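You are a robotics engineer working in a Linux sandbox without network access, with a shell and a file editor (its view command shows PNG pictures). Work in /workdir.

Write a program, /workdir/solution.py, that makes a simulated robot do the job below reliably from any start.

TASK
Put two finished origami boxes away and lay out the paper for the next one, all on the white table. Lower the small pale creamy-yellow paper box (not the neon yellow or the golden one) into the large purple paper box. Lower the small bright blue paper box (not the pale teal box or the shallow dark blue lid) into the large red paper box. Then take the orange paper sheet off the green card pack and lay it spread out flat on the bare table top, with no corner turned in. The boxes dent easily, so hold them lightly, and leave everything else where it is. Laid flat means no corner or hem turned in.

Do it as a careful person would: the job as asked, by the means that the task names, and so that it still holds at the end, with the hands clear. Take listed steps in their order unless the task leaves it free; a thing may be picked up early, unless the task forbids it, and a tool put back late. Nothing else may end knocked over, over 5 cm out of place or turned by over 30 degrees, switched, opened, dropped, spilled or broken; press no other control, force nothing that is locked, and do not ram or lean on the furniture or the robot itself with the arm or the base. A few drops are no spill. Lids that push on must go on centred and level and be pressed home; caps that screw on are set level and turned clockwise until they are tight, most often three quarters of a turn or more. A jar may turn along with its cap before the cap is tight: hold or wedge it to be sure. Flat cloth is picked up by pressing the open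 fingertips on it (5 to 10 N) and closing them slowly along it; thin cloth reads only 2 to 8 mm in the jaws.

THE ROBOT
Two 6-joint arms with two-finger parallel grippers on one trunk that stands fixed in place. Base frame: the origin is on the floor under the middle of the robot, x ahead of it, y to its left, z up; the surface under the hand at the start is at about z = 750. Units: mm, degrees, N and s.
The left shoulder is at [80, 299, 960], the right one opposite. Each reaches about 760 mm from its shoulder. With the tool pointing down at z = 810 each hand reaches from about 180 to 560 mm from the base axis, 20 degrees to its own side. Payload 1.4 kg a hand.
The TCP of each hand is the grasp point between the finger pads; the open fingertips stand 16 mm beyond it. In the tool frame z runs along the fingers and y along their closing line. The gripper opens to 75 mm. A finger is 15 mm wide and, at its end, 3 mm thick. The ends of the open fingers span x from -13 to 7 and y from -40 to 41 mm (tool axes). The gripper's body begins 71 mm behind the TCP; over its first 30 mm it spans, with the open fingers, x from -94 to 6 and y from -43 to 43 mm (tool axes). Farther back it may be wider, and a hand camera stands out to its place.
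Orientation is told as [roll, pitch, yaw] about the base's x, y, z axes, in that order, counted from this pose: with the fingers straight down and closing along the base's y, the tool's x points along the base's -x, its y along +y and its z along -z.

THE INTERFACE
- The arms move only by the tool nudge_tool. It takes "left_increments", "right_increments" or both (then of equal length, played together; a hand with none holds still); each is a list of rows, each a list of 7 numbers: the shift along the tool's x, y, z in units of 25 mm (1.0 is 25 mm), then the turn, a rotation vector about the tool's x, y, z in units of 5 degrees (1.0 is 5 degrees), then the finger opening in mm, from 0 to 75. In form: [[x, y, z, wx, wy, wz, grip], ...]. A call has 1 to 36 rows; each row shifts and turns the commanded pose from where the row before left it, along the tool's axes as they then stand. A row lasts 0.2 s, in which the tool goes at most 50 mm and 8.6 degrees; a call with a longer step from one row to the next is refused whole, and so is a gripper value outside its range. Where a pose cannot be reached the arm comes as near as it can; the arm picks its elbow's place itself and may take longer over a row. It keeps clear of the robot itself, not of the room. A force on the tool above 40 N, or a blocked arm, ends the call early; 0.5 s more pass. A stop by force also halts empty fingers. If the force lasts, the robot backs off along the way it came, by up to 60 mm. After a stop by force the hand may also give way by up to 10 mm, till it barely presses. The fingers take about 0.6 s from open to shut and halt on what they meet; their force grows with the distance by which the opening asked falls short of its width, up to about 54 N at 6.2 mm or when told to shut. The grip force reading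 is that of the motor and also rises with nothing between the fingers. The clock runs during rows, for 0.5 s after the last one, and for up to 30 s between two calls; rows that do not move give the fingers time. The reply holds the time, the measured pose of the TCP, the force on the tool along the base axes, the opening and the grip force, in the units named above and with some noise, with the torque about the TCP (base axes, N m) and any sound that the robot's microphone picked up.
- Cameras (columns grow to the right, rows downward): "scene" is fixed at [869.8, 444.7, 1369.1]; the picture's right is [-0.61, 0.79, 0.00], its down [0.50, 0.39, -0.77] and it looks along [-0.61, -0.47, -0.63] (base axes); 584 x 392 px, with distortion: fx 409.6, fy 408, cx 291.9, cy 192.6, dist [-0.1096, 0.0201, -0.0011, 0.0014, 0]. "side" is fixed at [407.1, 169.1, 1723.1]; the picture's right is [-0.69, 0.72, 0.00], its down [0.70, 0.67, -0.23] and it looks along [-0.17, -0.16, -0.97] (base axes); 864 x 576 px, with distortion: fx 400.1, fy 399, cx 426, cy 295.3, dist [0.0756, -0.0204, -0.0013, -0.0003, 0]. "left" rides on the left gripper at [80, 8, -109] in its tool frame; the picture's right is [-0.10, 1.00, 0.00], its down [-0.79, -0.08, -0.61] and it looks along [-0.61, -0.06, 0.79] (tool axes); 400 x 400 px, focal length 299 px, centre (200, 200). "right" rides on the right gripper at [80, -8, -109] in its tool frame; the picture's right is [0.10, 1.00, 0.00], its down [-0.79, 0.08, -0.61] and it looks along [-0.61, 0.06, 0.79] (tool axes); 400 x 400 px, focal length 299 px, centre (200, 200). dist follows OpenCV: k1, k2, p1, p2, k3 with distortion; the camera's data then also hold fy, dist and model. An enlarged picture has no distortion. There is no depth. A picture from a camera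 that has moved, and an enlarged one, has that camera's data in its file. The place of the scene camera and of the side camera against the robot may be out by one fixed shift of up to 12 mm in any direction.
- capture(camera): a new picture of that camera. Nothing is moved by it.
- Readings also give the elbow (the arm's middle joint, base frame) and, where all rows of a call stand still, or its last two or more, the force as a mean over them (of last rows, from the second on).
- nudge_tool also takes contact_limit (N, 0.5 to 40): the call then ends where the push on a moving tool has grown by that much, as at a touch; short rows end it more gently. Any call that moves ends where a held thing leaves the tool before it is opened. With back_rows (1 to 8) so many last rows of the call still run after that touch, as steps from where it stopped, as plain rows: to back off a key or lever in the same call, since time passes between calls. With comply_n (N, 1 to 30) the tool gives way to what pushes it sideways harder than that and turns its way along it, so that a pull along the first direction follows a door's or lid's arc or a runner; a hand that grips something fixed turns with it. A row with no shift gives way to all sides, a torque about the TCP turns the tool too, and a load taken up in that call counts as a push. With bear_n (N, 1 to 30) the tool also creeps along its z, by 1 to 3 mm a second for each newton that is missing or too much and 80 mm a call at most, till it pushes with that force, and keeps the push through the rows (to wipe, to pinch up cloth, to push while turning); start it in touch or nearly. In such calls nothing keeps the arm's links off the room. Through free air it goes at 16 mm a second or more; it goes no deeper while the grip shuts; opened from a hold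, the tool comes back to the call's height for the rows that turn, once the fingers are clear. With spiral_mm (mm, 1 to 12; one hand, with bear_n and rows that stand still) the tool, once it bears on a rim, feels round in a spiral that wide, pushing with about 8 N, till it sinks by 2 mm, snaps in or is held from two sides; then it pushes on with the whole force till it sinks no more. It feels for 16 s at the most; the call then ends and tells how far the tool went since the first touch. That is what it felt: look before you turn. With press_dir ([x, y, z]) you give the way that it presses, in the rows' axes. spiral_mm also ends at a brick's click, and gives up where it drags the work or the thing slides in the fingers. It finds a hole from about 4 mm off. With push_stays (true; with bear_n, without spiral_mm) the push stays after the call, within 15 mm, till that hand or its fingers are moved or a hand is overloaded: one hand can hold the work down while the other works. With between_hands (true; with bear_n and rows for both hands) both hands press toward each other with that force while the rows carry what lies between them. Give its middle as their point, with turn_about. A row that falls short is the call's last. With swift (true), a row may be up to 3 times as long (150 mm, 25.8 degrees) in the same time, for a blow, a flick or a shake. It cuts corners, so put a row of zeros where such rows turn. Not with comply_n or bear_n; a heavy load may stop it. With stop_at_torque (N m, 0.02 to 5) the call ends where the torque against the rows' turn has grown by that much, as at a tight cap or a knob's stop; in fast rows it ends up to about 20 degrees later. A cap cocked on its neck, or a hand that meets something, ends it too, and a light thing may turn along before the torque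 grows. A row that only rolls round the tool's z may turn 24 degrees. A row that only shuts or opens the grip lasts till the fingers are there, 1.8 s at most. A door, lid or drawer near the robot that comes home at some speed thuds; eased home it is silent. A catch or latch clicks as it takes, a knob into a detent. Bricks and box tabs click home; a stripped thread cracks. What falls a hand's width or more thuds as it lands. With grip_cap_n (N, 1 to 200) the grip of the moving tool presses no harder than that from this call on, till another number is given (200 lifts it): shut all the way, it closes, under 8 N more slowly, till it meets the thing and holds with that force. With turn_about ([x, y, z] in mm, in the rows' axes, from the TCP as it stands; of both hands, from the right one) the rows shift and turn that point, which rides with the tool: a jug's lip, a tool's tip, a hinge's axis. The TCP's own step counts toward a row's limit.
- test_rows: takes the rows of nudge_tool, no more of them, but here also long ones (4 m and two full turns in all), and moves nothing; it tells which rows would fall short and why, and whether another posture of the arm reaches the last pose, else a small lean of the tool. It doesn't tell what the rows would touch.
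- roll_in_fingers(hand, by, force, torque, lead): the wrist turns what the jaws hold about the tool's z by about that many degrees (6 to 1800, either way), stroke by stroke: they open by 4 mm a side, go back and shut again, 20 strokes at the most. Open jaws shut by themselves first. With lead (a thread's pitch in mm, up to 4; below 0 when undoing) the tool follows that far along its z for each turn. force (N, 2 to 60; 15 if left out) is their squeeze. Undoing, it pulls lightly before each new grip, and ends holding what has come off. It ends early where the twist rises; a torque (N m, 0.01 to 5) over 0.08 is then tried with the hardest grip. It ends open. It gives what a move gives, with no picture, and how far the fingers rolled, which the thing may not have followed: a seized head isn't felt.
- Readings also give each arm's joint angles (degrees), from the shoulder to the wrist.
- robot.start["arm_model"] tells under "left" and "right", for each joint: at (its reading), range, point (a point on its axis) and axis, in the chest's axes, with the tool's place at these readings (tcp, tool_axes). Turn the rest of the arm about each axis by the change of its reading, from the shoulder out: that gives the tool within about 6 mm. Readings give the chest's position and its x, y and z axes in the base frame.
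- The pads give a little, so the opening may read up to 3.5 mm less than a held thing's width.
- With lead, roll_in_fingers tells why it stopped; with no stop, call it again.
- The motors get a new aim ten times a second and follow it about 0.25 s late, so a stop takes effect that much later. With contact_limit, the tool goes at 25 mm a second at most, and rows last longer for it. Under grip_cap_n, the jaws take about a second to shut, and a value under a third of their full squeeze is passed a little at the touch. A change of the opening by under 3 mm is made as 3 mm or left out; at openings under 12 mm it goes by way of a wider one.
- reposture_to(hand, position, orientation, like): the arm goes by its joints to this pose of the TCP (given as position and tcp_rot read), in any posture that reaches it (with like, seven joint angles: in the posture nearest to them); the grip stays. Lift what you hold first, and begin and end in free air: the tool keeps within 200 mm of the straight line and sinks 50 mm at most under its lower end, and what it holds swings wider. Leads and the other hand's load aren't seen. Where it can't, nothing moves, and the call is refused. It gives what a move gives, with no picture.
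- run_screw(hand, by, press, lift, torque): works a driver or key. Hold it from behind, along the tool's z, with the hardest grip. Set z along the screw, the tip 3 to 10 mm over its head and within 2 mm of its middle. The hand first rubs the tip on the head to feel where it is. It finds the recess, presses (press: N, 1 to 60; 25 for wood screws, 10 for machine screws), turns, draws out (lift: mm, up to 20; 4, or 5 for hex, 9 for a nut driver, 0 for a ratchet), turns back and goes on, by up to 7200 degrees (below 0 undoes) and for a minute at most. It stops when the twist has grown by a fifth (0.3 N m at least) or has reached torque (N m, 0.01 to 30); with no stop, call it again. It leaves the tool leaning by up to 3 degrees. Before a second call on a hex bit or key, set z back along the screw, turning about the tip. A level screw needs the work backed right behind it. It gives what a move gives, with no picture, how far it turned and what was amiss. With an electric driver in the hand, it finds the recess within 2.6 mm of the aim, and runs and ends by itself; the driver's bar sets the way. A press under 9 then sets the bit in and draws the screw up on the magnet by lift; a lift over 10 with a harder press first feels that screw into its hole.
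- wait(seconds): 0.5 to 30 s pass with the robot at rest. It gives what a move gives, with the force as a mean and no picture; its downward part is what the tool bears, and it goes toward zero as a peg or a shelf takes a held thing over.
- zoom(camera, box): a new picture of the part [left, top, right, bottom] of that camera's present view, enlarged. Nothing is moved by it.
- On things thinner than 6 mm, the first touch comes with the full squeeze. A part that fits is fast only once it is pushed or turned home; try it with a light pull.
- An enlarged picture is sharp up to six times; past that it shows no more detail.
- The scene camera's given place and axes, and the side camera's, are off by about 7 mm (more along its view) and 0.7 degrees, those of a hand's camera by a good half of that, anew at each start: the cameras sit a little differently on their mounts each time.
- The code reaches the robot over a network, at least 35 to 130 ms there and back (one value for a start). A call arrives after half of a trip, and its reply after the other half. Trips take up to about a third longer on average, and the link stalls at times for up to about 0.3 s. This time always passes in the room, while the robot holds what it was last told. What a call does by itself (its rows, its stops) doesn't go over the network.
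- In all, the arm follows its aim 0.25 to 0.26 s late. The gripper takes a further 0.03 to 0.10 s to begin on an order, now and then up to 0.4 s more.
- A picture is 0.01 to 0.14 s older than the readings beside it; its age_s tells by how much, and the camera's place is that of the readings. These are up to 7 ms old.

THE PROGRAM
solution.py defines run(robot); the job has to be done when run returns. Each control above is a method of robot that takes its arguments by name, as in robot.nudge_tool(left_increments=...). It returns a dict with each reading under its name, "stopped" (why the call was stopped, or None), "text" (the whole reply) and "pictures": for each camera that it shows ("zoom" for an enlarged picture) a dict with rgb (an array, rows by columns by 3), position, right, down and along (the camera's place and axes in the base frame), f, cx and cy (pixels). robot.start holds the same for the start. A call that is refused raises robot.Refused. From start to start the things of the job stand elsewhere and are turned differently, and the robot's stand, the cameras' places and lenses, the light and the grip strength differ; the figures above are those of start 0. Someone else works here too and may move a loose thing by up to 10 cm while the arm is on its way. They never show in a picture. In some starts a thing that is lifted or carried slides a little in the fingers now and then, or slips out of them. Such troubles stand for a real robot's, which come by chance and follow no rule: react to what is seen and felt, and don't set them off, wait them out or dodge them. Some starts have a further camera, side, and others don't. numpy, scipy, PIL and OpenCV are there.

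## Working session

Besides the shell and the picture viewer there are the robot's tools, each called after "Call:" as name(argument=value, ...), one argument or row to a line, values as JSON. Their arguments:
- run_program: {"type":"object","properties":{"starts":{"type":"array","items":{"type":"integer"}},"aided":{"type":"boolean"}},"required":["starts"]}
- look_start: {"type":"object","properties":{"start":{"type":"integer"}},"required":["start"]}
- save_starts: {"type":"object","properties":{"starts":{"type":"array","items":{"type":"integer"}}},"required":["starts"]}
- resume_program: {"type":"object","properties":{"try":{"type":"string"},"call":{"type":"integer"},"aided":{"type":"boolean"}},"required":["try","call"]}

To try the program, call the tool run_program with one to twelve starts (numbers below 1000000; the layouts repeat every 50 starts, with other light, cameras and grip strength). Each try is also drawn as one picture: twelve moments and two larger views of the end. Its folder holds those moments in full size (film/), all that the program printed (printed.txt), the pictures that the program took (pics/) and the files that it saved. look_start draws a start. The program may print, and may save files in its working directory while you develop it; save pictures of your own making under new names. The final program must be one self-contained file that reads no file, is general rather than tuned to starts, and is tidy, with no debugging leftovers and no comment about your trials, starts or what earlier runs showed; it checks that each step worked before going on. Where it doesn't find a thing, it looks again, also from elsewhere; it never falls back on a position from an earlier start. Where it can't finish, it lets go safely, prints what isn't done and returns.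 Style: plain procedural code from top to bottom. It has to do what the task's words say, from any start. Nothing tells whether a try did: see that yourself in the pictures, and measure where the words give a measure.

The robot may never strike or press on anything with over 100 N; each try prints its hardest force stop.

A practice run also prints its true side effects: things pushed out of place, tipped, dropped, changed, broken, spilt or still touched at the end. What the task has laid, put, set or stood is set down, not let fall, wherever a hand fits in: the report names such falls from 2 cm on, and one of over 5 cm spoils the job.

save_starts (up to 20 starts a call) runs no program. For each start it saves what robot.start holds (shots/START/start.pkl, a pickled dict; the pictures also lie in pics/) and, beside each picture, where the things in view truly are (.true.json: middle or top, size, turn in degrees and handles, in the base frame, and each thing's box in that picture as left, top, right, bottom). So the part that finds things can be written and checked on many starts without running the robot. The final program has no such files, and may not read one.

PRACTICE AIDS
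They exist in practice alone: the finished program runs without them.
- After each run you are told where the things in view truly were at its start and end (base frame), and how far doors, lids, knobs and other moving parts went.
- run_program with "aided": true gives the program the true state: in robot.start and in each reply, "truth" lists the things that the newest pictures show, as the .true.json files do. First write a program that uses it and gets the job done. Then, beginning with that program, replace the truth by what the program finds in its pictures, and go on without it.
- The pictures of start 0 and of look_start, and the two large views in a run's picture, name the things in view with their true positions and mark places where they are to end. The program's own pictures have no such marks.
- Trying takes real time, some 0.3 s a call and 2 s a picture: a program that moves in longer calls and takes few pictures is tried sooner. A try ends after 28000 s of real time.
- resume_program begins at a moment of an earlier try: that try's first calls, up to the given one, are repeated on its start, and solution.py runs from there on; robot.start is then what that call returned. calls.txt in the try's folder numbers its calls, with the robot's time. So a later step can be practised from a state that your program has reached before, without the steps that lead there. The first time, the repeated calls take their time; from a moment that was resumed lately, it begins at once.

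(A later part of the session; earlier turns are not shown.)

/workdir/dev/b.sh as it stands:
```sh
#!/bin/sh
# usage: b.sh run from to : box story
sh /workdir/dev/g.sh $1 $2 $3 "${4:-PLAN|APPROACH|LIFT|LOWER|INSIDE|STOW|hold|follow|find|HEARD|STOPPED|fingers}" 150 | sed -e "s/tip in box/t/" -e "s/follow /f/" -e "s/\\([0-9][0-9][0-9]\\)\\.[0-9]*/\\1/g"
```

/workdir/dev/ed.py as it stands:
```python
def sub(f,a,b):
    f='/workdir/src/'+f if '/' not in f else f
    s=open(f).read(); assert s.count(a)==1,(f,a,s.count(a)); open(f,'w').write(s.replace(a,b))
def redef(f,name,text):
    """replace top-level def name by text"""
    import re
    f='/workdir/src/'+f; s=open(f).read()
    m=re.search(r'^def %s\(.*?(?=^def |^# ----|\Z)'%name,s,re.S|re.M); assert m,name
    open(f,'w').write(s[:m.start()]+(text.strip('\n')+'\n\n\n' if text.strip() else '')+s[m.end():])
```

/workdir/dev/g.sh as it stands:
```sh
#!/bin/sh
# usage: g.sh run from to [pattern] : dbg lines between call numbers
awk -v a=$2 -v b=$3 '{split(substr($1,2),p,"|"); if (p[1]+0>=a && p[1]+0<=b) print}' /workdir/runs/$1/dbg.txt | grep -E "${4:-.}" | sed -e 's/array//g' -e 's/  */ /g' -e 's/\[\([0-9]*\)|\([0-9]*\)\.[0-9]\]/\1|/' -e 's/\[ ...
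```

Call:
run_program(
  starts=[2020,2022,2024,2026,2027,2028,2029,2030,2031,2032,2033,2034],
)

```text
start 2020: the program ran to its end; ended at 207 s after 138 calls; force stops 0; side effects: none; picture: runs/041_start2020/film.png
truly, at the start (base frame, mm): pale yellow paper box middle [652.0, 231.0, 788.0], turned -65.0 degrees; purple large paper box middle [413.0, 338.0, 768.0], turned -137.0 degrees; blue paper box middle [616.0, 233.0, 763.0], turned -64.0 degrees; red large paper box middle [300.0, 162.0, 768.0], turned 84.0 degrees; orange paper sheet middle [410.0, -80.0, 763.0], its own corners [[330.0, -10.0, 763.0], [340.0, -160.0, 763.0], [490.0, -150.0, 763.0], [480.0, 0.0, 763.0]], 100% lying open; white craft table top [540.0, 0.0, 750.0], turned -90.0 degrees; sealed card pack middle [410.0, -80.0, 756.0], turned -90.0 degrees; coat button middle [580.0, 360.0, 752.0], turned -61.0 degrees; coat button middle [555.0, 420.0, 752.0], turned -24.0 degrees; coat button middle [540.0, 500.0, 752.0], turned -19.0 degrees; pale green paper sheet middle [620.0, 0.0, 751.0], its own corners [[548.0, 78.0, 752.0], [542.0, -72.0, 754.0], [691.0, -78.0, 750.0], [698.0, 72.0, 750.0]], 100% lying open; coat button middle [620.0, 410.0, 752.0], turned -77.0 degrees; coat button middle [590.0, 470.0, 752.0], turned -40.0 degrees; coat button middle [660.0, 360.0, 752.0], turned -3.0 degrees
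truly, at the end (base frame, mm): pale yellow paper box middle [408.0, 341.0, 764.0], turned -48.0 degrees; purple large paper box middle [406.0, 342.0, 768.0], turned -139.0 degrees; blue paper box middle [294.0, 167.0, 764.0], turned 178.0 degrees; red large paper box middle [301.0, 162.0, 768.0], turned 84.0 degrees; orange paper sheet middle [380.0, -313.0, 750.0], its own corners [[296.0, -249.0, 750.0], [315.0, -397.0, 750.0], [464.0, -378.0, 750.0], [445.0, -230.0, 750.0]], 100% lying open; white craft table top [540.0, 0.0, 750.0], turned -90.0 degrees; coat button middle [540.0, 500.0, 752.0], turned -19.0 degrees; coat button middle [555.0, 420.0, 752.0], turned -24.0 degrees

start 2022: the program ran to its end; ended at 236 s after 158 calls; force stops 0; side effects: none; picture: runs/041_start2022/film.png
truly, at the start (base frame, mm): pale yellow paper box middle [602.0, 231.0, 788.0], turned -65.0 degrees; purple large paper box middle [408.0, 562.0, 768.0], turned -53.0 degrees; blue paper box middle [566.0, 233.0, 763.0], turned -64.0 degrees; red large paper box middle [422.0, 237.0, 768.0], turned 31.0 degrees; orange paper sheet middle [360.0, -80.0, 763.0], its own corners [[280.0, -10.0, 763.0], [290.0, -160.0, 763.0], [440.0, -150.0, 763.0], [430.0, 0.0, 763.0]], 100% lying open; white craft table top [490.0, 0.0, 750.0], turned -90.0 degrees; sealed card pack middle [360.0, -80.0, 756.0], turned -90.0 degrees; coat button middle [505.0, 420.0, 752.0], turned -24.0 degrees; coat button middle [530.0, 360.0, 752.0], turned -61.0 degrees; coat button middle [490.0, 500.0, 752.0], turned -19.0 degrees; coat button middle [540.0, 470.0, 752.0], turned -40.0 degrees; pale green paper sheet middle [570.0, 0.0, 751.0], its own corners [[498.0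, 78.0, 752.0], [492.0, -72.0, 754.0], [641.0, -78.0, 750.0], [648.0, 72.0, 750.0]], 100% lying open; coat button middle [570.0, 410.0, 752.0], turned -77.0 degrees; eraser middle [530.0, 560.0, 756.0], turned -70.0 degrees; coat button middle [610.0, 360.0, 752.0], turned -3.0 degrees; coat button middle [600.0, 465.0, 752.0], turned -56.0 degrees
truly, at the end (base frame, mm): pale yellow paper box middle [409.0, 562.0, 764.0], turned -53.0 degrees; purple large paper box middle [409.0, 559.0, 768.0], turned -51.0 degrees; blue paper box middle [419.0, 238.0, 764.0], turned -53.0 degrees; red large paper box middle [420.0, 240.0, 768.0], turned 32.0 degrees; orange paper sheet middle [330.0, -309.0, 750.0], its own corners [[250.0, -241.0, 750.0], [262.0, -390.0, 750.0], [411.0, -378.0, 750.0], [399.0, -228.0, 750.0]], 100% lying open; white craft table top [490.0, 0.0, 750.0], turned -90.0 degrees; coat button middle [490.0, 500.0, 752.0], turned -19.0 degrees; coat button middle [505.0, 420.0, 752.0], turned -24.0 degrees; coat button middle [530.0, 360.0, 752.0], turned -61.0 degrees; coat button middle [540.0, 470.0, 752.0], turned -40.0 degrees; eraser middle [530.0, 560.0, 756.0], turned -70.0 degrees; coat button middle [570.0, 410.0, 752.0], turned -77.0 degrees

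start 2024: the program ran to its end; ended at 223 s after 139 calls; force stops 0; side effects: none; picture: runs/041_start2024/film.png
truly, at the start (base frame, mm): pale yellow paper box middle [652.0, 231.0, 788.0], turned -65.0 degrees; purple large paper box middle [327.0, 143.0, 768.0], turned -93.0 degrees; blue paper box middle [616.0, 233.0, 763.0], turned -64.0 degrees; red large paper box middle [478.0, 182.0, 768.0], turned 38.0 degrees; orange paper sheet middle [410.0, -80.0, 763.0], its own corners [[330.0, -10.0, 763.0], [340.0, -160.0, 763.0], [490.0, -150.0, 763.0], [480.0, 0.0, 763.0]], 100% lying open; white craft table top [540.0, 0.0, 750.0], turned -90.0 degrees; sealed card pack middle [410.0, -80.0, 756.0], turned -90.0 degrees; coat button middle [580.0, 360.0, 752.0], turned -61.0 degrees; coat button middle [555.0, 420.0, 752.0], turned -24.0 degrees; coat button middle [540.0, 500.0, 752.0], turned -19.0 degrees; pale green paper sheet middle [620.0, 0.0, 751.0], its own corners [[548.0, 78.0, 752.0], [542.0, -72.0, 754.0], [691.0, -78.0, 750.0], [698.0, 72.0, 750.0]], 100% lying open; coat button middle [620.0, 410.0, 752.0], turned -77.0 degrees; coat button middle [590.0, 470.0, 752.0], turned -40.0 degrees; coat button middle [660.0, 360.0, 752.0], turned -3.0 degrees
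truly, at the end (base frame, mm): pale yellow paper box middle [327.0, 146.0, 764.0], turned 179.0 degrees; purple large paper box middle [322.0, 146.0, 768.0], turned -89.0 degrees; blue paper box middle [474.0, 187.0, 764.0], turned -48.0 degrees; red large paper box middle [472.0, 187.0, 768.0], turned 36.0 degrees; orange paper sheet middle [374.0, -311.0, 750.0], its own corners [[291.0, -246.0, 750.0], [310.0, -395.0, 750.0], [458.0, -376.0, 750.0], [439.0, -227.0, 750.0]], 100% lying open; white craft table top [540.0, 0.0, 750.0], turned -90.0 degrees; coat button middle [540.0, 500.0, 752.0], turned -19.0 degrees; coat button middle [555.0, 420.0, 752.0], turned -24.0 degrees

start 2026: the program ran to its end; ended at 223 s after 149 calls; force stops 0; side effects: none; picture: runs/041_start2026/film.png
truly, at the start (base frame, mm): pale yellow paper box middle [602.0, 181.0, 788.0], turned -65.0 degrees; purple large paper box middle [369.0, 347.0, 768.0], turned -98.0 degrees; blue paper box middle [566.0, 183.0, 763.0], turned -64.0 degrees; red large paper box middle [437.0, 130.0, 768.0], turned -62.0 degrees; orange paper sheet middle [360.0, -130.0, 763.0], its own corners [[280.0, -60.0, 763.0], [290.0, -210.0, 763.0], [440.0, -200.0, 763.0], [430.0, -50.0, 763.0]], 100% lying open; white craft table top [490.0, -50.0, 750.0], turned -90.0 degrees; sealed card pack middle [360.0, -130.0, 756.0], turned -90.0 degrees; coat button middle [505.0, 370.0, 752.0], turned -24.0 degrees; coat button middle [530.0, 310.0, 752.0], turned -61.0 degrees; coat button middle [490.0, 450.0, 752.0], turned -19.0 degrees; pale green paper sheet middle [570.0, -50.0, 751.0], its own corners [[498.0, 28.0, 752.0], [492.0, -122.0, 754.0], [641.0, -128.0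, 750.0], [648.0, 22.0, 750.0]], 100% lying open; coat button middle [540.0, 420.0, 752.0], turned -40.0 degrees; coat button middle [570.0, 360.0, 752.0], turned -77.0 degrees; coat button middle [610.0, 310.0, 752.0], turned -3.0 degrees; eraser middle [530.0, 510.0, 756.0], turned -70.0 degrees; coat button middle [600.0, 415.0, 752.0], turned -56.0 degrees
truly, at the end (base frame, mm): pale yellow paper box middle [365.0, 344.0, 764.0], turned -5.0 degrees; purple large paper box middle [374.0, 343.0, 768.0], turned -94.0 degrees; blue paper box middle [433.0, 130.0, 764.0], turned -57.0 degrees; red large paper box middle [435.0, 133.0, 768.0], turned -61.0 degrees; orange paper sheet middle [335.0, -362.0, 750.0], its own corners [[255.0, -292.0, 750.0], [266.0, -442.0, 750.0], [415.0, -432.0, 750.0], [405.0, -282.0, 750.0]], 100% lying open; white craft table top [490.0, -50.0, 750.0], turned -90.0 degrees; coat button middle [490.0, 450.0, 752.0], turned -19.0 degrees; coat button middle [505.0, 370.0, 752.0], turned -24.0 degrees; eraser middle [530.0, 510.0, 756.0], turned -70.0 degrees; coat button middle [540.0, 420.0, 752.0], turned -40.0 degrees; coat button middle [530.0, 310.0, 752.0], turned -61.0 degrees; sealed card pack middle [360.0, -130.0, 756.0], turned -90.0 degrees; bone folder middle [580.0, -355.0, 753.0], turned -6.0 degrees; coat button middle [570.0, 360.0, 752.0], turned -77.0 degrees

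start 2027: the program ran to its end; ended at 225 s after 142 calls; force stops 0; side effects: none; picture: runs/041_start2027/film.png
truly, at the start (base frame, mm): pale yellow paper box middle [602.0, 231.0, 788.0], turned -65.0 degrees; purple large paper box middle [317.0, 256.0, 768.0], turned 110.0 degrees; blue paper box middle [566.0, 233.0, 763.0], turned -64.0 degrees; red large paper box middle [355.0, 107.0, 768.0], turned -31.0 degrees; orange paper sheet middle [360.0, -80.0, 763.0], its own corners [[280.0, -10.0, 763.0], [290.0, -160.0, 763.0], [440.0, -150.0, 763.0], [430.0, 0.0, 763.0]], 100% lying open; white craft table top [490.0, 0.0, 750.0], turned -90.0 degrees; sealed card pack middle [360.0, -80.0, 756.0], turned -90.0 degrees; coat button middle [530.0, 360.0, 752.0], turned -61.0 degrees; coat button middle [505.0, 420.0, 752.0], turned -24.0 degrees; coat button middle [570.0, 410.0, 752.0], turned -77.0 degrees; pale green paper sheet middle [570.0, 0.0, 751.0], its own corners [[498.0, 78.0, 752.0], [492.0, -72.0, 754.0], [641.0, -78.0, 750.0], [648.0, 72.0, 750.0]], 100% lying open; coat button middle [610.0, 360.0, 752.0], turned -3.0 degrees; coat button middle [490.0, 500.0, 752.0], turned -19.0 degrees; neon yellow paper box middle [645.0, 212.0, 763.0], turned -62.0 degrees; coat button middle [540.0, 470.0, 752.0], turned -40.0 degrees; coat button middle [600.0, 465.0, 752.0], turned -56.0 degrees
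truly, at the end (base frame, mm): pale yellow paper box middle [313.0, 253.0, 764.0], turned -159.0 degrees; purple large paper box middle [317.0, 256.0, 768.0], turned 109.0 degrees; blue paper box middle [354.0, 103.0, 764.0], turned -116.0 degrees; red large paper box middle [355.0, 107.0, 768.0], turned -31.0 degrees; orange paper sheet middle [336.0, -315.0, 750.0], its own corners [[258.0, -243.0, 750.0], [263.0, -393.0, 750.0], [413.0, -388.0, 750.0], [408.0, -238.0, 750.0]], 100% lying open; white craft table top [490.0, 0.0, 750.0], turned -90.0 degrees; coat button middle [490.0, 500.0, 752.0], turned -19.0 degrees; coat button middle [505.0, 420.0, 752.0], turned -24.0 degrees; coat button middle [530.0, 360.0, 752.0], turned -61.0 degrees; coat button middle [540.0, 470.0, 752.0], turned -40.0 degrees; eraser middle [530.0, 560.0, 756.0], turned -70.0 degrees; coat button middle [570.0, 410.0, 752.0], turned -77.0 degrees

start 2028: the program ran to its end; ended at 214 s after 133 calls; force stops 0; side effects: none; picture: runs/041_start2028/film.png
truly, at the start (base frame, mm): pale yellow paper box middle [652.0, 281.0, 788.0], turned -65.0 degrees; purple large paper box middle [478.0, 380.0, 768.0], turned -164.0 degrees; blue paper box middle [616.0, 283.0, 763.0], turned -64.0 degrees; red large paper box middle [406.0, 244.0, 768.0], turned 131.0 degrees; orange paper sheet middle [410.0, -30.0, 763.0], its own corners [[330.0, 40.0, 763.0], [340.0, -110.0, 763.0], [490.0, -100.0, 763.0], [480.0, 50.0, 763.0]], 100% lying open; white craft table top [540.0, 50.0, 750.0], turned -90.0 degrees; sealed card pack middle [410.0, -30.0, 756.0], turned -90.0 degrees; coat button middle [555.0, 470.0, 752.0], turned -24.0 degrees; coat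 button middle [580.0, 410.0, 752.0], turned -61.0 degrees; coat button middle [540.0, 550.0, 752.0], turned -19.0 degrees; coat button middle [590.0, 520.0, 752.0], turned -40.0 degrees; coat button middle [620.0, 460.0, 752.0], turned -77.0 degrees; eraser middle [580.0, 610.0, 756.0], turned -70.0 degrees; coat button middle [660.0, 410.0, 752.0], turned -3.0 degrees; coat button middle [650.0, 515.0, 752.0], turned -56.0 degrees; pale green paper sheet middle [620.0, 50.0, 751.0], its own corners [[548.0, 128.0, 752.0], [542.0, -22.0, 754.0], [691.0, -28.0, 750.0], [698.0, 122.0, 750.0]], 100% lying open
truly, at the end (base frame, mm): pale yellow paper box middle [475.0, 380.0, 764.0], turned -75.0 degrees; purple large paper box middle [476.0, 384.0, 768.0], turned -166.0 degrees; blue paper box middle [400.0, 247.0, 764.0], turned -46.0 degrees; red large paper box middle [400.0, 248.0, 768.0], turned 130.0 degrees; orange paper sheet middle [352.0, -237.0, 750.0], its own corners [[270.0, -170.0, 750.0], [285.0, -319.0, 750.0], [434.0, -304.0, 750.0], [419.0, -155.0, 750.0]], 100% lying open; white craft table top [540.0, 50.0, 750.0], turned -90.0 degrees; coat button middle [555.0, 470.0, 752.0], turned -24.0 degrees; coat button middle [540.0, 550.0, 752.0], turned -19.0 degrees; coat button middle [580.0, 410.0, 752.0], turned -61.0 degrees

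start 2029: the program ran to its end; ended at 224 s after 135 calls; force stops 0; side effects: none; picture: runs/041_start2029/film.png
truly, at the start (base frame, mm): pale yellow paper box middle [652.0, 181.0, 788.0], turned -65.0 degrees; purple large paper box middle [444.0, 453.0, 768.0], turned -82.0 degrees; blue paper box middle [616.0, 183.0, 763.0], turned -64.0 degrees; red large paper box middle [318.0, 249.0, 768.0], turned 91.0 degrees; orange paper sheet middle [410.0, -130.0, 763.0], its own corners [[330.0, -60.0, 763.0], [340.0, -210.0, 763.0], [490.0, -200.0, 763.0], [480.0, -50.0, 763.0]], 100% lying open; white craft table top [540.0, -50.0, 750.0], turned -90.0 degrees; sealed card pack middle [410.0, -130.0, 756.0], turned -90.0 degrees; coat button middle [555.0, 370.0, 752.0], turned -24.0 degrees; coat button middle [580.0, 310.0, 752.0], turned -61.0 degrees; coat button middle [540.0, 450.0, 752.0], turned -19.0 degrees; coat button middle [590.0, 420.0, 752.0], turned -40.0 degrees; coat button middle [620.0, 360.0, 752.0], turned -77.0 degrees; pale green paper sheet middle [620.0, -50.0, 751.0], its own corners [[548.0, 28.0, 752.0], [542.0, -122.0, 754.0], [691.0, -128.0, 750.0], [698.0, 22.0, 750.0]], 100% lying open; coat button middle [660.0, 310.0, 752.0], turned -3.0 degrees; eraser middle [580.0, 510.0, 756.0], turned -70.0 degrees
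truly, at the end (base frame, mm): pale yellow paper box middle [441.0, 453.0, 764.0], turned -81.0 degrees; purple large paper box middle [440.0, 459.0, 768.0], turned -86.0 degrees; blue paper box middle [313.0, 249.0, 764.0], turned -176.0 degrees; red large paper box middle [321.0, 250.0, 768.0], turned 89.0 degrees; orange paper sheet middle [422.0, 102.0, 750.0], its own corners [[338.0, 166.0, 750.0], [358.0, 17.0, 750.0], [507.0, 38.0, 750.0], [486.0, 186.0, 750.0]], 100% lying open; white craft table top [540.0, -50.0, 750.0], turned -90.0 degrees; coat button middle [540.0, 450.0, 752.0], turned -19.0 degrees; coat button middle [555.0, 370.0, 752.0], turned -24.0 degrees; eraser middle [580.0, 510.0, 756.0], turned -70.0 degrees

start 2030: the program ran to its end; ended at 315 s after 201 calls; force stops 0; side effects: none; picture: runs/041_start2030/film.png
truly, at the start (base frame, mm): pale yellow paper box middle [602.0, 181.0, 788.0], turned -65.0 degrees; purple large paper box middle [390.0, 484.0, 768.0], turned 78.0 degrees; blue paper box middle [566.0, 183.0, 763.0], turned -64.0 degrees; red large paper box middle [341.0, 380.0, 768.0], turned 163.0 degrees; orange paper sheet middle [360.0, -130.0, 763.0], its own corners [[280.0, -60.0, 763.0], [290.0, -210.0, 763.0], [440.0, -200.0, 763.0], [430.0, -50.0, 763.0]], 100% lying open; white craft table top [490.0, -50.0, 750.0], turned -90.0 degrees; coat button middle [505.0, 370.0, 752.0], turned -24.0 degrees; coat button middle [490.0, 450.0, 752.0], turned -19.0 degrees; coat button middle [530.0, 310.0, 752.0], turned -61.0 degrees; sealed card pack middle [360.0, -130.0, 756.0], turned -90.0 degrees; coat button middle [540.0, 420.0, 752.0], turned -40.0 degrees; coat button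 middle [570.0, 360.0, 752.0], turned -77.0 degrees; bone folder middle [580.0, -355.0, 753.0], turned -6.0 degrees; eraser middle [530.0, 510.0, 756.0], turned -70.0 degrees; coat button middle [600.0, 415.0, 752.0], turned -56.0 degrees; coat button middle [610.0, 310.0, 752.0], turned -3.0 degrees
truly, at the end (base frame, mm): pale yellow paper box middle [389.0, 483.0, 764.0], turned -11.0 degrees; purple large paper box middle [388.0, 484.0, 768.0], turned 78.0 degrees; blue paper box middle [339.0, 378.0, 764.0], turned -11.0 degrees; red large paper box middle [339.0, 380.0, 768.0], turned 164.0 degrees; orange paper sheet middle [322.0, 95.0, 750.0], its own corners [[248.0, 171.0, 750.0], [246.0, 21.0, 750.0], [396.0, 18.0, 750.0], [398.0, 168.0, 750.0]], 100% lying open; white craft table top [490.0, -50.0, 750.0], turned -90.0 degrees; coat button middle [490.0, 450.0, 752.0], turned -19.0 degrees; coat button middle [505.0, 370.0, 752.0], turned -24.0 degrees; eraser middle [530.0, 510.0, 756.0], turned -70.0 degrees; coat button middle [540.0, 420.0, 752.0], turned -40.0 degrees; coat button middle [530.0, 310.0, 752.0], turned -61.0 degrees; coat button middle [570.0, 360.0, 752.0], turned -77.0 degrees; sealed card pack middle [360.0, -130.0, 756.0], turned -90.0 degrees

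start 2031: the program ran to its end; ended at 262 s after 154 calls; force stops 0; side effects: none; picture: runs/041_start2031/film.png
truly, at the start (base frame, mm): pale yellow paper box middle [552.0, 231.0, 788.0], turned -65.0 degrees; purple large paper box middle [322.0, 409.0, 768.0], turned -85.0 degrees; blue paper box middle [516.0, 233.0, 763.0], turned -64.0 degrees; red large paper box middle [370.0, 175.0, 768.0], turned -57.0 degrees; orange paper sheet middle [310.0, -80.0, 763.0], its own corners [[230.0, -10.0, 763.0], [240.0, -160.0, 763.0], [390.0, -150.0, 763.0], [380.0, 0.0, 763.0]], 100% lying open; white craft table top [440.0, 0.0, 750.0], turned -90.0 degrees; sealed card pack middle [310.0, -80.0, 756.0], turned -90.0 degrees; coat button middle [455.0, 420.0, 752.0], turned -24.0 degrees; coat button middle [480.0, 360.0, 752.0], turned -61.0 degrees; coat button middle [440.0, 500.0, 752.0], turned -19.0 degrees; pale green paper sheet middle [520.0, 0.0, 751.0], its own corners [[448.0, 78.0, 752.0], [442.0, -72.0, 754.0], [591.0, -78.0, 750.0], [598.0, 72.0, 750.0]], 100% lying open; coat button middle [490.0, 470.0, 752.0], turned -40.0 degrees; coat button middle [520.0, 410.0, 752.0], turned -77.0 degrees; coat button middle [560.0, 360.0, 752.0], turned -3.0 degrees; eraser middle [480.0, 560.0, 756.0], turned -70.0 degrees; coat button middle [550.0, 465.0, 752.0], turned -56.0 degrees
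truly, at the end (base frame, mm): pale yellow paper box middle [321.0, 404.0, 764.0], turned 8.0 degrees; purple large paper box middle [325.0, 408.0, 768.0], turned -83.0 degrees; blue paper box middle [367.0, 175.0, 764.0], turned 34.0 degrees; red large paper box middle [371.0, 175.0, 768.0], turned -58.0 degrees; orange paper sheet middle [334.0, -299.0, 750.0], its own corners [[254.0, -228.0, 750.0], [264.0, -378.0, 750.0], [413.0, -369.0, 750.0], [404.0, -219.0, 750.0]], 100% lying open; white craft table top [440.0, 0.0, 750.0], turned -90.0 degrees; coat button middle [440.0, 500.0, 752.0], turned -19.0 degrees; coat button middle [455.0, 420.0, 752.0], turned -24.0 degrees; coat button middle [490.0, 470.0, 752.0], turned -40.0 degrees; coat button middle [480.0, 360.0, 752.0], turned -61.0 degrees; coat button middle [520.0, 410.0, 752.0], turned -77.0 degrees; bone folder middle [530.0, -305.0, 753.0], turned -6.0 degrees; coat button middle [550.0, 465.0, 752.0], turned -56.0 degrees; coat button middle [560.0, 360.0, 752.0], turned -3.0 degrees

start 2032: the program ran to its end; ended at 226 s after 149 calls; force stops 0; side effects: none; picture: runs/041_start2032/film.png
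truly, at the start (base frame, mm): pale yellow paper box middle [602.0, 281.0, 788.0], turned -65.0 degrees; purple large paper box middle [343.0, 435.0, 768.0], turned -83.0 degrees; blue paper box middle [566.0, 283.0, 763.0], turned -64.0 degrees; red large paper box middle [433.0, 179.0, 768.0], turned 83.0 degrees; orange paper sheet middle [360.0, -30.0, 763.0], its own corners [[280.0, 40.0, 763.0], [290.0, -110.0, 763.0], [440.0, -100.0, 763.0], [430.0, 50.0, 763.0]], 100% lying open; white craft table top [490.0, 50.0, 750.0], turned -90.0 degrees; sealed card pack middle [360.0, -30.0, 756.0], turned -90.0 degrees; coat button middle [530.0, 410.0, 752.0], turned -61.0 degrees; coat button middle [505.0, 470.0, 752.0], turned -24.0 degrees; coat button middle [490.0, 550.0, 752.0], turned -19.0 degrees; coat button middle [570.0, 460.0, 752.0], turned -77.0 degrees; coat button middle [540.0, 520.0, 752.0], turned -40.0 degrees; coat button middle [610.0, 410.0, 752.0], turned -3.0 degrees; pale green paper sheet middle [570.0, 50.0, 751.0], its own corners [[498.0, 128.0, 752.0], [492.0, -22.0, 754.0], [641.0, -28.0, 750.0], [648.0, 122.0, 750.0]], 100% lying open; coat button middle [600.0, 515.0, 752.0], turned -56.0 degrees; eraser middle [530.0, 610.0, 756.0], turned -70.0 degrees
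truly, at the end (base frame, mm): pale yellow paper box middle [345.0, 434.0, 764.0], turned -83.0 degrees; purple large paper box middle [342.0, 432.0, 768.0], turned -82.0 degrees; blue paper box middle [430.0, 179.0, 764.0], turned -94.0 degrees; red large paper box middle [426.0, 181.0, 768.0], turned 84.0 degrees; orange paper sheet middle [316.0, -273.0, 750.0], its own corners [[227.0, -215.0, 750.0], [258.0, -362.0, 750.0], [405.0, -331.0, 750.0], [374.0, -184.0, 750.0]], 100% lying open; white craft table top [490.0, 50.0, 750.0], turned -90.0 degrees; coat button middle [505.0, 470.0, 752.0], turned -24.0 degrees; coat button middle [490.0, 550.0, 752.0], turned -19.0 degrees; coat button middle [530.0, 410.0, 752.0], turned -61.0 degrees; coat button middle [540.0, 520.0, 752.0], turned -40.0 degrees; coat button middle [570.0, 460.0, 752.0], turned -77.0 degrees; eraser middle [530.0, 610.0, 756.0], turned -70.0 degrees

start 2033: the program ran to its end; ended at 299 s after 192 calls; force stops 0; side effects: none; picture: runs/041_start2033/film.png
truly, at the start (base frame, mm): pale yellow paper box middle [552.0, 231.0, 788.0], turned -65.0 degrees; purple large paper box middle [289.0, 423.0, 768.0], turned -49.0 degrees; blue paper box middle [516.0, 233.0, 763.0], turned -64.0 degrees; red large paper box middle [333.0, 249.0, 768.0], turned 21.0 degrees; orange paper sheet middle [310.0, -80.0, 763.0], its own corners [[230.0, -10.0, 763.0], [240.0, -160.0, 763.0], [390.0, -150.0, 763.0], [380.0, 0.0, 763.0]], 100% lying open; white craft table top [440.0, 0.0, 750.0], turned -90.0 degrees; sealed card pack middle [310.0, -80.0, 756.0], turned -90.0 degrees; pale green paper sheet middle [520.0, 0.0, 751.0], its own corners [[448.0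, 78.0, 752.0], [442.0, -72.0, 754.0], [591.0, -78.0, 750.0], [598.0, 72.0, 750.0]], 100% lying open; coat button middle [455.0, 420.0, 752.0], turned -24.0 degrees; coat button middle [480.0, 360.0, 752.0], turned -61.0 degrees; coat button middle [440.0, 500.0, 752.0], turned -19.0 degrees; coat button middle [520.0, 410.0, 752.0], turned -77.0 degrees; coat button middle [490.0, 470.0, 752.0], turned -40.0 degrees; coat button middle [560.0, 360.0, 752.0], turned -3.0 degrees; neon yellow paper box middle [596.0, 212.0, 763.0], turned -62.0 degrees; pale teal paper box middle [661.0, 62.0, 788.0], turned -48.0 degrees
truly, at the end (base frame, mm): pale yellow paper box middle [287.0, 421.0, 764.0], turned -138.0 degrees; purple large paper box middle [291.0, 426.0, 768.0], turned -50.0 degrees; blue paper box middle [334.0, 251.0, 764.0], turned 22.0 degrees; red large paper box middle [334.0, 248.0, 768.0], turned 21.0 degrees; orange paper sheet middle [325.0, -310.0, 750.0], its own corners [[245.0, -240.0, 750.0], [255.0, -390.0, 750.0], [405.0, -380.0, 750.0], [395.0, -231.0, 750.0]], 100% lying open; white craft table top [440.0, 0.0, 750.0], turned -90.0 degrees; coat button middle [440.0, 500.0, 752.0], turned -19.0 degrees; coat button middle [455.0, 420.0, 752.0], turned -24.0 degrees; coat button middle [480.0, 360.0, 752.0], turned -61.0 degrees; coat button middle [490.0, 470.0, 752.0], turned -40.0 degrees; eraser middle [480.0, 560.0, 756.0], turned -70.0 degrees; coat button middle [520.0, 410.0, 752.0], turned -77.0 degrees; coat button middle [550.0, 465.0, 752.0], turned -56.0 degrees; bone folder middle [530.0, -305.0, 753.0], turned -6.0 degrees; coat button middle [560.0, 360.0, 752.0], turned -3.0 degrees; sponge middle [510.0, 660.0, 766.0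]

start 2034: the program ran to its end; ended at 243 s after 148 calls; force stops 0; side effects: none; picture: runs/041_start2034/film.png
truly, at the start (base frame, mm): pale yellow paper box middle [602.0, 281.0, 788.0], turned -65.0 degrees; purple large paper box middle [355.0, 491.0, 768.0], turned -123.0 degrees; blue paper box middle [566.0, 283.0, 763.0], turned -64.0 degrees; red large paper box middle [425.0, 177.0, 768.0], turned -58.0 degrees; orange paper sheet middle [360.0, -30.0, 763.0], its own corners [[280.0, 40.0, 763.0], [290.0, -110.0, 763.0], [440.0, -100.0, 763.0], [430.0, 50.0, 763.0]], 100% lying open; white craft table top [490.0, 50.0, 750.0], turned -90.0 degrees; sealed card pack middle [360.0, -30.0, 756.0], turned -90.0 degrees; pale green paper sheet middle [570.0, 50.0, 751.0], its own corners [[498.0, 128.0, 752.0], [492.0, -22.0, 754.0], [641.0, -28.0, 750.0], [648.0, 122.0, 750.0]], 100% lying open; coat button middle [530.0, 410.0, 752.0], turned -61.0 degrees; coat button middle [505.0, 470.0, 752.0], turned -24.0 degrees; coat button middle [490.0, 550.0, 752.0], turned -19.0 degrees; coat button middle [570.0, 460.0, 752.0], turned -77.0 degrees; coat button middle [540.0, 520.0, 752.0], turned -40.0 degrees
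truly, at the end (base frame, mm): pale yellow paper box middle [351.0, 486.0, 764.0], turned -34.0 degrees; purple large paper box middle [351.0, 491.0, 768.0], turned -125.0 degrees; blue paper box middle [417.0, 185.0, 764.0], turned 31.0 degrees; red large paper box middle [423.0, 180.0, 768.0], turned -57.0 degrees; orange paper sheet middle [320.0, -255.0, 750.0], its own corners [[229.0, -201.0, 750.0], [266.0, -346.0, 750.0], [412.0, -309.0, 750.0], [374.0, -164.0, 750.0]], 100% lying open; white craft table top [490.0, 50.0, 750.0], turned -90.0 degrees; coat button middle [505.0, 470.0, 752.0], turned -24.0 degrees; coat button middle [490.0, 550.0, 752.0], turned -19.0 degrees; coat button middle [530.0, 410.0, 752.0], turned -61.0 degrees; coat button middle [540.0, 520.0, 752.0], turned -40.0 degrees; eraser middle [530.0, 610.0, 756.0], turned -70.0 degrees; coat button middle [570.0, 460.0, 752.0], turned -77.0 degrees
```

```bash
cd /workdir && for d in runs/041_*; do echo "$d: $(cat $d/printed.txt | tr '\n' '|' | cut -c1-200)"; done; python3 - <<'E'
import glob,re,collections
seqs=[]
for f in sorted(glob.glob('/workdir/runs/03[0-9]_*/dbg.txt')):
    cur=[]
    for l in open(f):
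        m=re.search(r'fingers (\S+) (\S+) (\S+)',l)
        if m and m.group(1) in('1.5','0'): cur.append((m.group(1),float(m.group(2)),float(m.group(3))))
        if 'LIFT' in l and cur: seqs.append((f.split('/')[3],cur)); cur=[]
print(len(seqs), sorted(collections.Counter(len(s) for _,s in seqs).items()))
for n,s in seqs:
    if len(s)>=6: print(n,' '.join('%.1f/%.1f'%(w,F) for _,w,F in s))
import numpy as np
F=np.array([x[2] for _,s in seqs for x in s]); print(np.histogram(F,[0,0.5,1,1.8,3,5,8,12,20,60]))
E
sed -n 76,122p runs/040_start2040/calls.txt | tr '\n' ';'
```

```text
runs/041_start2020: 
runs/041_start2022: 
runs/041_start2024: 
runs/041_start2026: 
runs/041_start2027: 
runs/041_start2028: 
runs/041_start2029: 
runs/041_start2030: 
runs/041_start2031: 
runs/041_start2032: 
runs/041_start2033: 
runs/041_start2034: 
151 [(1, 47), (2, 37), (3, 24), (4, 14), (5, 11), (6, 6), (7, 4), (9, 2), (10, 2), (11, 2), (14, 2)]
031_start1026 2.2/0.1 2.0/0.0 2.4/0.0 1.3/1.2 2.2/0.2 1.1/3.4
031_start1027 1.2/1.7 1.5/0.1 1.5/0.4 2.2/0.0 1.5/0.1 2.0/0.1 2.0/0.1 1.5/0.2 1.2/2.0 1.5/0.3 1.2/1.6 1.5/0.0 0.8/14.7 1.5/0.0
031_start1027 1.2/0.5 2.5/0.6 1.2/0.4 1.2/0.6 1.5/0.1 1.5/0.2 1.2/1.3 1.5/0.0 1.5/0.2 2.0/0.4 1.2/0.9 1.2/1.4 0.8/21.5 1.5/0.1
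031_start1027 1.2/1.5 1.5/0.0 1.8/0.1 1.8/0.1 2.2/0.0 1.2/3.5
031_start1034 2.3/0.1 2.3/0.0 1.3/0.5 1.3/1.9 2.5/0.0 1.5/0.0 1.5/0.0 2.3/0.1 1.1/2.8
034_start302 1.4/1.5 1.6/0.6 1.6/1.1 1.8/0.0 2.3/0.0 1.4/3.0
034_start304 2.2/0.0 1.4/1.4 1.7/0.5 1.7/0.0 2.4/0.1 1.4/1.3 1.4/2.3
035_start307 2.2/0.1 1.6/0.0 1.9/0.1 2.1/0.0 1.3/1.1 1.3/3.4
036_start310 1.3/1.7 2.2/0.0 1.8/0.0 1.3/1.7 2.4/0.0 1.3/1.8 1.3/4.1
036_start314 1.7/0.0 2.3/0.1 2.3/0.1 1.4/0.7 1.7/0.1 2.6/0.1 1.7/0.1 2.0/0.0 1.2/1.9
036_start316 1.6/0.1 2.5/0.0 1.7/0.1 1.2/1.8 2.0/0.1 1.6/0.1 2.4/0.1 2.4/0.2 1.3/0.9 1.2/2.4
036_start317 2.4/0.0 1.6/0.2 2.4/0.1 1.6/0.6 2.2/0.0 1.8/0.0 1.2/3.3
036_start318 2.4/0.6 1.5/0.0 2.0/0.1 1.3/0.4 1.3/1.2 1.1/3.3
037_start320 2.2/0.0 2.2/0.0 1.5/1.8 2.2/0.0 2.4/0.1 1.5/1.3 1.8/0.2 2.2/0.2 2.2/0.1 1.3/3.9
037_start338 1.3/1.8 1.9/0.2 1.9/0.0 2.2/0.0 1.3/1.6 2.2/0.1 1.3/1.0 1.9/0.1 1.6/0.0 2.2/0.0 1.3/2.5
038_start2011 1.7/0.0 1.7/0.0 2.1/0.1 1.7/0.1 2.3/0.2 1.7/1.5 1.5/4.5
039_start2016 1.8/0.0 2.2/0.1 1.5/0.0 1.4/0.2 1.4/0.5 1.4/0.1 1.5/0.0 1.4/0.7 1.4/0.8 1.3/1.2 1.2/3.6
039_start2025 2.2/0.0 2.5/0.0 1.4/1.6 2.2/0.1 2.5/0.0 1.1/2.0
(array([209,  27,  46,  69,  66,   7,  13,   1,  17]), array([ 0. ,  0.5,  1. ,  1.8,  3. ,  5. ,  8. , 12. , 20. , 60. ]))
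76 104.8 s nudge_tool;77 106.0 s nudge_tool;78 106.8 s nudge_tool;79 107.9 s nudge_tool;80 108.9 s nudge_tool;81 109.9 s nudge_tool;82 110.7 s nudge_tool;83 111.7 s nudge_tool;84 112.7 s nudge_tool;85 113.9 s nudge_tool;86 115.0 s nudge_tool;87 116.5 s nudge_tool;88 117.5 s nudge_tool;89 118.5 s nudge_tool;90 119.5 s nudge_tool;91 120.7 s nudge_tool;92 121.7 s nudge_tool;93 122.8 s nudge_tool;94 125.6 s nudge_tool;95 127.0 s nudge_tool;96 127.1 s capture;97 131.2 s nudge_tool;98 132.2 s nudge_tool;99 132.3 s capture;100 134.8 s nudge_tool;101 135.8 s nudge_tool;102 135.9 s capture;103 137.8 s nudge_tool;104 139.0 s nudge_tool;105 140.2 s nudge_tool;106 141.3 s nudge_tool;107 141.4 s capture;108 143.2 s nudge_tool;109 144.7 s nudge_tool;110 146.1 s nudge_tool;111 147.3 s nudge_tool;112 147.4 s capture;113 148.7 s nudge_tool;114 149.7 s nudge_tool;115 150.7 s nudge_tool;116 153.7 s nudge_tool;117 155.2 s nudge_tool;118 156.2 s nudge_tool;119 157.6 s nudge_tool;120 162.0 s nudge_tool;121 162.1 s capture;122 162.3 s capture;
```

```bash
cd /workdir && python3 - <<'E'
import glob,re,collections
for f in sorted(glob.glob('/workdir/runs/03[0-9]_*/dbg.txt')):
    out=[]
    for l in open(f):
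        m=re.search(r'fingers (\S+) (\S+) (\S+)',l)
        if m and m.group(1) in('1.5','0') and float(m.group(3))>8: out.append('%s:%s/%s'%m.groups())
    if out: print(f.split('/')[3],out)
E
grep -l -i -E "dent" runs/*/*.txt 2>/dev/null | head; grep -n "def pinch(" -A14 runs/031_start1027/solution.py
```

```text
031_start1027 ['0:0.8/14.7', '0:0.8/21.5']
031_start286 ['1.5:1.8/54.2']
035_start302 ['1.5:2.8/11.0', '1.5:2.5/9.6']
035_start305 ['1.5:2.2/8.5', '1.5:1.8/55.3', '1.5:1.8/56.1', '1.5:2.4/8.2']
037_start335 ['1.5:1.9/58.2', '1.5:1.9/57.4', '1.5:1.9/58.2', '1.5:1.6/57.5', '1.5:2.5/9.2']
037_start345 ['1.5:1.7/57.3', '1.5:2.6/10.8']
037_start357 ['1.5:2.9/10.6']
038_start2003 ['1.5:1.9/60.1', '1.5:2.6/10.1']
038_start2005 ['1.5:1.5/56.0', '1.5:1.5/56.3', '1.5:1.5/55.5', '1.5:1.9/56.0', '1.5:2.7/9.0']
038_start2011 ['1.5:1.9/53.5', '1.5:2.5/8.6']
039_start2013 ['1.5:1.8/54.7', '1.5:2.5/9.1']
039_start2059 ['1.5:1.7/53.1', '1.5:1.9/52.9', '1.5:2.7/10.1']
852:def pinch(bot, hand):
853-    """Close on a wall with a few newtons, by an opening just short of shut."""
854-    for _ in range(12):
855-        set_fingers(bot, hand, PINCH)
856-        if bot["reading"][hand + "_grip_force"] > 2:
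857-            return
858-        set_fingers(bot, hand, LET_GO)
859-    set_fingers(bot, hand, 0, grip_cap_n=4)
860-    set_fingers(bot, hand, PINCH)
861-
862-
863-def withdraw(bot, hand):
864-    """Let go and draw the fingers straight up."""
865-    set_fingers(bot, hand, LET_GO)
866-    rise(bot, hand, tool(bot, hand)[0][2] + 50, step=8)
```

```bash
cd /workdir && python3 - <<'E'
import glob,re,collections
for f in sorted(glob.glob('/workdir/runs/03[5-9]_*/dbg.txt')):
    txt=open(f).read()
    segs=[];cur=[];plan=''
    for l in txt.split('\n'):
        if 'PLAN' in l: plan=' '.join(re.search(r'PLAN (.*?) cost',l).group(1).replace('pale yellow','py').split()) if 'cost' in l else ''
        m=re.search(r'fingers (\S+) (\S+) (\S+)',l)
        if m and m.group(1) in('1.5','0','6.5'): cur.append(m.groups())
        if 'LIFT' in l:
            segs.append((plan,cur)); cur=[]
    if any(float(x[2])>8 for p,s in segs for x in s):
        for p,s in segs: print(f.split('/')[3],p,' '.join(('[%s/%s]'%x[1:] if x[0]!='6.5' else x[1]) for x in s))
E
cat dev/e3.py | head -60; ls runs | head -80 | tr '\n' ' '
```

```text
035_start302 py left h 25 side 1 lean 24 [1.6/0.0] 6.9 [1.4/0.3] 6.9 [1.4/1.1] 6.7 [1.4/2.0]
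035_start302 blue left h 26 side 1 lean 12 6.7 [1.4/1.3] 6.7 [1.2/3.1]
035_start302 blue left h 64 side -1 lean 0 6.4 [2.8/11.0]
035_start302 blue left h -113 side -1 lean 0 6.4 [2.5/9.6]
035_start305 py right h -20 side -1 lean 28 [2.1/0.2] 6.1 [2.4/0.2] 6.8 [1.6/1.5] 7.2 [2.4/0.1] 6.8 [1.5/2.8]
035_start305 py left h -32 side 1 lean 44 7.0 [2.2/8.5]
035_start305 blue right h -18 side -1 lean 24 7.0 [1.8/55.3] 5.5 [1.8/56.1] 7.5 [2.4/8.2]
037_start335 py right h -18 side -1 lean 28 [1.6/2.3]
037_start335 blue right h -16 side -1 lean 18 7.1 [1.9/58.2] 5.6 [1.9/57.4] 5.6 [1.9/58.2] 5.6 [1.6/57.5] 7.4 [2.5/9.2]
037_start345 py right h -20 side -1 lean 36 [1.7/2.7]
037_start345 blue right h -21 side -1 lean 18 7.2 [1.7/57.3] 7.4 [2.6/10.8]
037_start357 py right h -24 side 1 lean 32 [2.3/0.1] 6.7 [2.3/0.0] 6.7 [2.3/0.0] 6.7 [1.3/3.7]
037_start357 blue right h -23 side -1 lean 12 6.5 [2.9/10.6]
038_start2003 py right h -19 side -1 lean 18 [2.6/0.2] 7.0 [1.6/1.6] 7.4 [1.6/5.1]
038_start2003 blue right h -19 side -1 lean 12 7.0 [1.9/60.1] 7.4 [2.6/10.1]
038_start2005 py right h -19 side -1 lean 32 [2.1/0.0] 6.5 [2.1/0.1] 6.1 [1.9/0.1] 5.9 [1.7/1.1] 7.3 [1.5/3.5]
038_start2005 py left h -59 side 1 lean 44 7.1 [1.5/56.0] 6.9 [1.5/56.3] 6.7 [2.3/5.5]
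038_start2005 py left h -1 side 1 lean 44 6.9 [1.5/55.5] 6.9 [2.3/4.3]
038_start2005 blue right h -19 side -1 lean 24 6.7 [1.9/56.0] 5.9 [2.7/9.0]
038_start2011 py right h -20 side -1 lean 12 [1.7/0.0] 5.7 [1.7/0.0] 5.7 [2.1/0.1] 5.9 [1.7/0.1] 5.5 [2.3/0.2] 6.3 [1.7/1.5] 7.2 [1.5/4.5]
038_start2011 blue right h -19 side -1 lean 0 7.0 [1.9/53.5] 5.9 [2.5/8.6]
039_start2013 py right h -19 side -1 lean 24 [2.1/0.1] 6.0 [2.1/0.0] 6.2 [1.6/4.5]
039_start2013 blue right h -20 side -1 lean 18 7.1 [1.8/54.7] 7.6 [2.5/9.1]
039_start2059 py right h -20 side -1 lean 32 [2.3/0.0] 6.5 [2.1/0.1] 6.3 [1.5/2.6]
039_start2059 blue right h -18 side -1 lean 18 7.2 [1.7/53.1] 5.5 [1.9/52.9] 5.7 [2.7/10.1]
def run(robot):
    init(robot); h='left'
    name,yaw,lean=YB,25,25
    t=T(name); c=np.array(t['centre']); R=ori(yaw,lean)
    tip=c.copy(); tip[2]=t['foot_top_z'][1]-14
    p=tip2tcp(tip,R)
    go(h,p+[0,0,60],R,g=75,tag='above')
    go(h,p,step=8,tag='down'); settle(h,p,R)
    snap(h,tag='pre'); pt(name)
    for cap in (2,4,8,15,200):
        go(h,g=0,n=1,grip_cap_n=cap,tag='shut %d'%cap)
        go(h,n=3,tag='hold')
        snap(h,tag='shut'); pt(name)
        go(h,g=70,n=1,tag='open')
    c0=S['cmd'][h][0]
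    go(h,c0+[0,0,70],step=8,tag='up'); snap(h,tag='up'); pt(name);spy(c,'scene',80)
    dump()
004_start11 005_start0 006_start0 007_start0 008_start0 009_start0 010_start0 011_start0 012_start3 013_start1 014_start1 015_start1 016_start1 016_start11 017_start11 018_start11 019_start11 020_start1 021_start1 022_start102 022_start107 022_start109 022_start119 023_start104 023_start105 023_start109 023_start111 023_start142 023_start146 024_start105 025_start142 026_start142 027_start142 028_start159 028_start161 028_start192 028_start196 029_start211 029_start213 029_start220 029_start221 029_start222 029_start224 029_start225 029_start236 031_start1026 031_start1027 031_start1028 031_start1029 031_start1030 031_start1031 031_start1032 031_start1033 031_start1034 031_start286 032_start1027 033_start1027 034_start300 034_start301 034_start302 034_start304 034_start306 035_start301 035_start302 035_start303 035_start305 035_start307 035_start308 036_start310 036_start312 036_start314 036_start316 036_start317 036_start318 037_start320 037_start323 037_start335 037_start337 037_start338 037_start339 
```

```bash
cd /workdir && python3 - <<'E'
import glob,re,collections
tab=collections.defaultdict(list)
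for f in sorted(glob.glob('/workdir/runs/03[1-9]_*/dbg.txt')):
    txt=open(f).read()
    cur=[];plan=None;seen=set()
    for l in txt.split('\n'):
        m=re.search(r'PLAN (pale yellow|blue) (\w+) h (\S+) side (\S+) lean (\S+)',l)
        if m: plan=m.groups()
        m=re.search(r'fingers (\S+) (\S+) (\S+)',l)
        if m and m.group(1) in('1.5',): cur.append((float(m.group(2)),float(m.group(3))))
        if 'LIFT' in l:
            if plan and cur and plan[0] not in seen:
                seen.add(plan[0])
                thick=cur[-1][0]>2.0
                tab[(plan[0],plan[1],round(float(plan[2])/15)*15,plan[3])].append(('T' if thick else 't')+plan[4])
            cur=[]
for k in sorted(tab): print(k,' '.join(tab[k]))
E
sh dev/b.sh 038_start2003 0 999 "PLAN|follow|hold|fingers|LIFT" | sed -n 1,60p
```

```text
('blue', 'left', -60, '-1') t12 t6 t0 t12 t6 t12 t6 t12 t12 t12 t12 t12 t24 t6 t12 t12
('blue', 'left', 30, '1') t24 t28 t18 t0 t24 t12 t24 t18 t12 t24 t24 t24 t28 t18 t28 t24 t24 t12 t28 t24 t24 t24 t24 t18
('blue', 'right', -30, '-1') T12
('blue', 'right', -15, '-1') t24 T24 T18 T18 T12 T24 T0 T18 T18
('blue', 'right', 75, '1') t12 t6 t6 t12 t12 t12 t12
('pale yellow', 'left', 15, '1') t24
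('pale yellow', 'left', 30, '-1') t18 t28 t44 t24 t44 t36 t32
('pale yellow', 'left', 30, '1') t32 t24 t32 t40 t24 t24 t12 t24 t36 t24 t36 t32 t24 t40 t36 t36 t36 t28 t44 t28 t24 t40 t24 t36 t28 t28 t32 t32 t36 t40 t18 t36 t24
('pale yellow', 'right', -30, '1') t32
('pale yellow', 'right', -15, '-1') t32 t18 t28 t24 t28 t36 t18 t32 t18 t12 t24 t18 t24 t18 t32
('pale yellow', 'right', -15, '1') t32
4| PLAN py right h -19 side -1 lean 18 cost 0.16 ('purple', ([474, -170, 752]))
7| f#2 py [600 -261 777] yaw -20 up [-0.7 0.6] m 0.98 s 0.98 
10| f#3 py [597 -263 778] yaw -19 up [-1.1 0.3] m 0.98 s 0.98 
15| f#4 py [595 -263 779] yaw -19 up [-1.5 -0.1] m 0.98 s 0.94 
20| f#5 py [593 -262 779] yaw -18 up [-1.9 -0.2] m 0.98 s 0.81 
23| fingers 1.5 2.6 0.2
24| fingers 6.5 7.0 0.0
25| fingers 1.5 1.6 1.6
26| fingers 6.5 7.4 0.0
27| fingers 1.5 1.6 5.1
29| hold #6 t [1.1 -25.9 10.2] pitch 16 F 5.2 py [593 -263 815] yaw -19 up [-2.2 -0.7] m 0.97 s 0.85 
29| LIFT ok
31| hold #7 t [1.7 -26.7 9.5] pitch 16 F 4.8 py [463 -178 826] yaw 28 up [-1.4 0.4] m 0.97 s 0.85 
31| f#7 purple [485 -166 754] yaw 29 up [-1.3 0.1] m 0.96 s 0.56 
34| hold #8 t [1.2 -27. 9.5] pitch 15 F 5.2 py [484 -165 807] yaw 29 up [-1.6 0.3] m 0.97 s 0.85 
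34| f#8 purple [485 -168 753] yaw 28 up [-2.4 -0.1] m 0.97 s 0.69 
39| hold #9 t [1.3 -26.6 9.6] pitch 16 F 5.1 py [481 -169 796] yaw 28 up [-1.5 0.1] m 0.97 s 0.86 
39| f#9 purple [485 -169 753] yaw 28 up [-2.9 -0.4] m 0.97 s 0.56 
43| hold #10 t [1.8 -26.7 9.3] pitch 16 F 5.1 py [484 -168 801] yaw 28 up [-3.4 -0.3] m 0.97 s 0.86 
43| f#10 purple [485 -169 754] yaw 28 up [-3.1 -0.5] m 0.97 s 0.63 
46| hold #11 t [1.6 -26.9 9.5] pitch 16 F 5.2 py [484 -167 776] yaw 28 up [-2.9 -0.5] m 0.99 s 0.84 
48| fingers 6.5 7.0 0.0
51| fingers 26 25.9 0.1
57| f#15 purple [487 -183 761] yaw 29 up [0.1 -0.2] m 0.97 s 0.59 
57| f#15 purple [475 -173 755] yaw 29 up [-0.2 -0.] m 0.96 s 0.45 
59| PLAN blue right h -19 side -1 lean 12 cost 0.07 ('red', ([345, 13.9, 746]))
62| f#18 blue [576 -231 749] yaw -18 up [-0.5 0.3] m 0.95 s 1.00 
67| f#19 blue [573 -234 751] yaw -19 up [-1. 0.6] m 0.95 s 0.98 
72| f#20 blue [571 -234 751] yaw -19 up [-1.3 0.7] m 0.96 s 0.95 
75| f#21 blue [569 -234 751] yaw -19 up [-2. 0.5] m 0.96 s 0.89 
76| fingers 1.5 1.9 60.1
77| fingers 6.5 7.4 0.0
78| fingers 1.5 2.6 10.1
81| hold #22 t [2.2 -26.8 11.3] pitch 10 F 8.3 blue [564 -234 815] yaw -17 up [-1.1 2.2] m 0.97 s 0.89 
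81| LIFT ok
84| hold #23 t [4.2 -28.3 12.1] pitch 10 F 8.3 blue [336 6.6 815] yaw -44 up [-1.2 0.4] m 0.97 s 0.91 
84| f#23 red [351 31.4 754] yaw -43 up [-1.2 0.4] m 0.94 s 0.26 
89| hold #24 t [3.9 -27.9 11.8] pitch 10 F 7.6 blue [349 32.5 806] yaw -43 up [-1.6 0.9] m 0.97 s 0.91 
89| f#24 red [351 30.3 753] yaw -43 up [-1.5 -1.7] m 0.98 s 0.59 
93| hold #25 t [4.2 -27.9 11.6] pitch 10 F 8.1 blue [350 31.1 801] yaw -43 up [-2.1 -1.8] m 0.97 s 0.91 
93| f#25 red [352 29.9 755] yaw -43 up [-2.1 -2.6] m 0.98 s 0.56 
96| hold #26 t [4.2 -27.8 11.7] pitch 9 F 7.9 blue [349 31.2 778] yaw -43 up [-1.8 -3.] m 0.98 s 0.91 
99| fingers 6.5 6.7 0.1
102| fingers 26 25.9 0.1
108| f#30 red [359 2.8 760] yaw 45 up [-0.2 0.2] m 0.98 s 0.60 
108| f#30 red [348 12.3 753] yaw 45 up [0.8 -1.] m 0.97 s 0.42 
115| f#35 sheet [198 -310 755] yaw -40 up [-2.5 -0.2] m 0.89 s 0.72 
132| f#40 sheet [185 -438 754] yaw -43 up [7. 1.3] m 0.98 s 0.89 
149| f#44 sheet [265 -514 760] yaw -41 up [-0.3 0.] m 0.98 s 0.99 
149| f#44 sheet [253 -504 748] yaw -41 up [0.4 -0.2] m 0.99 s 0.99 
```

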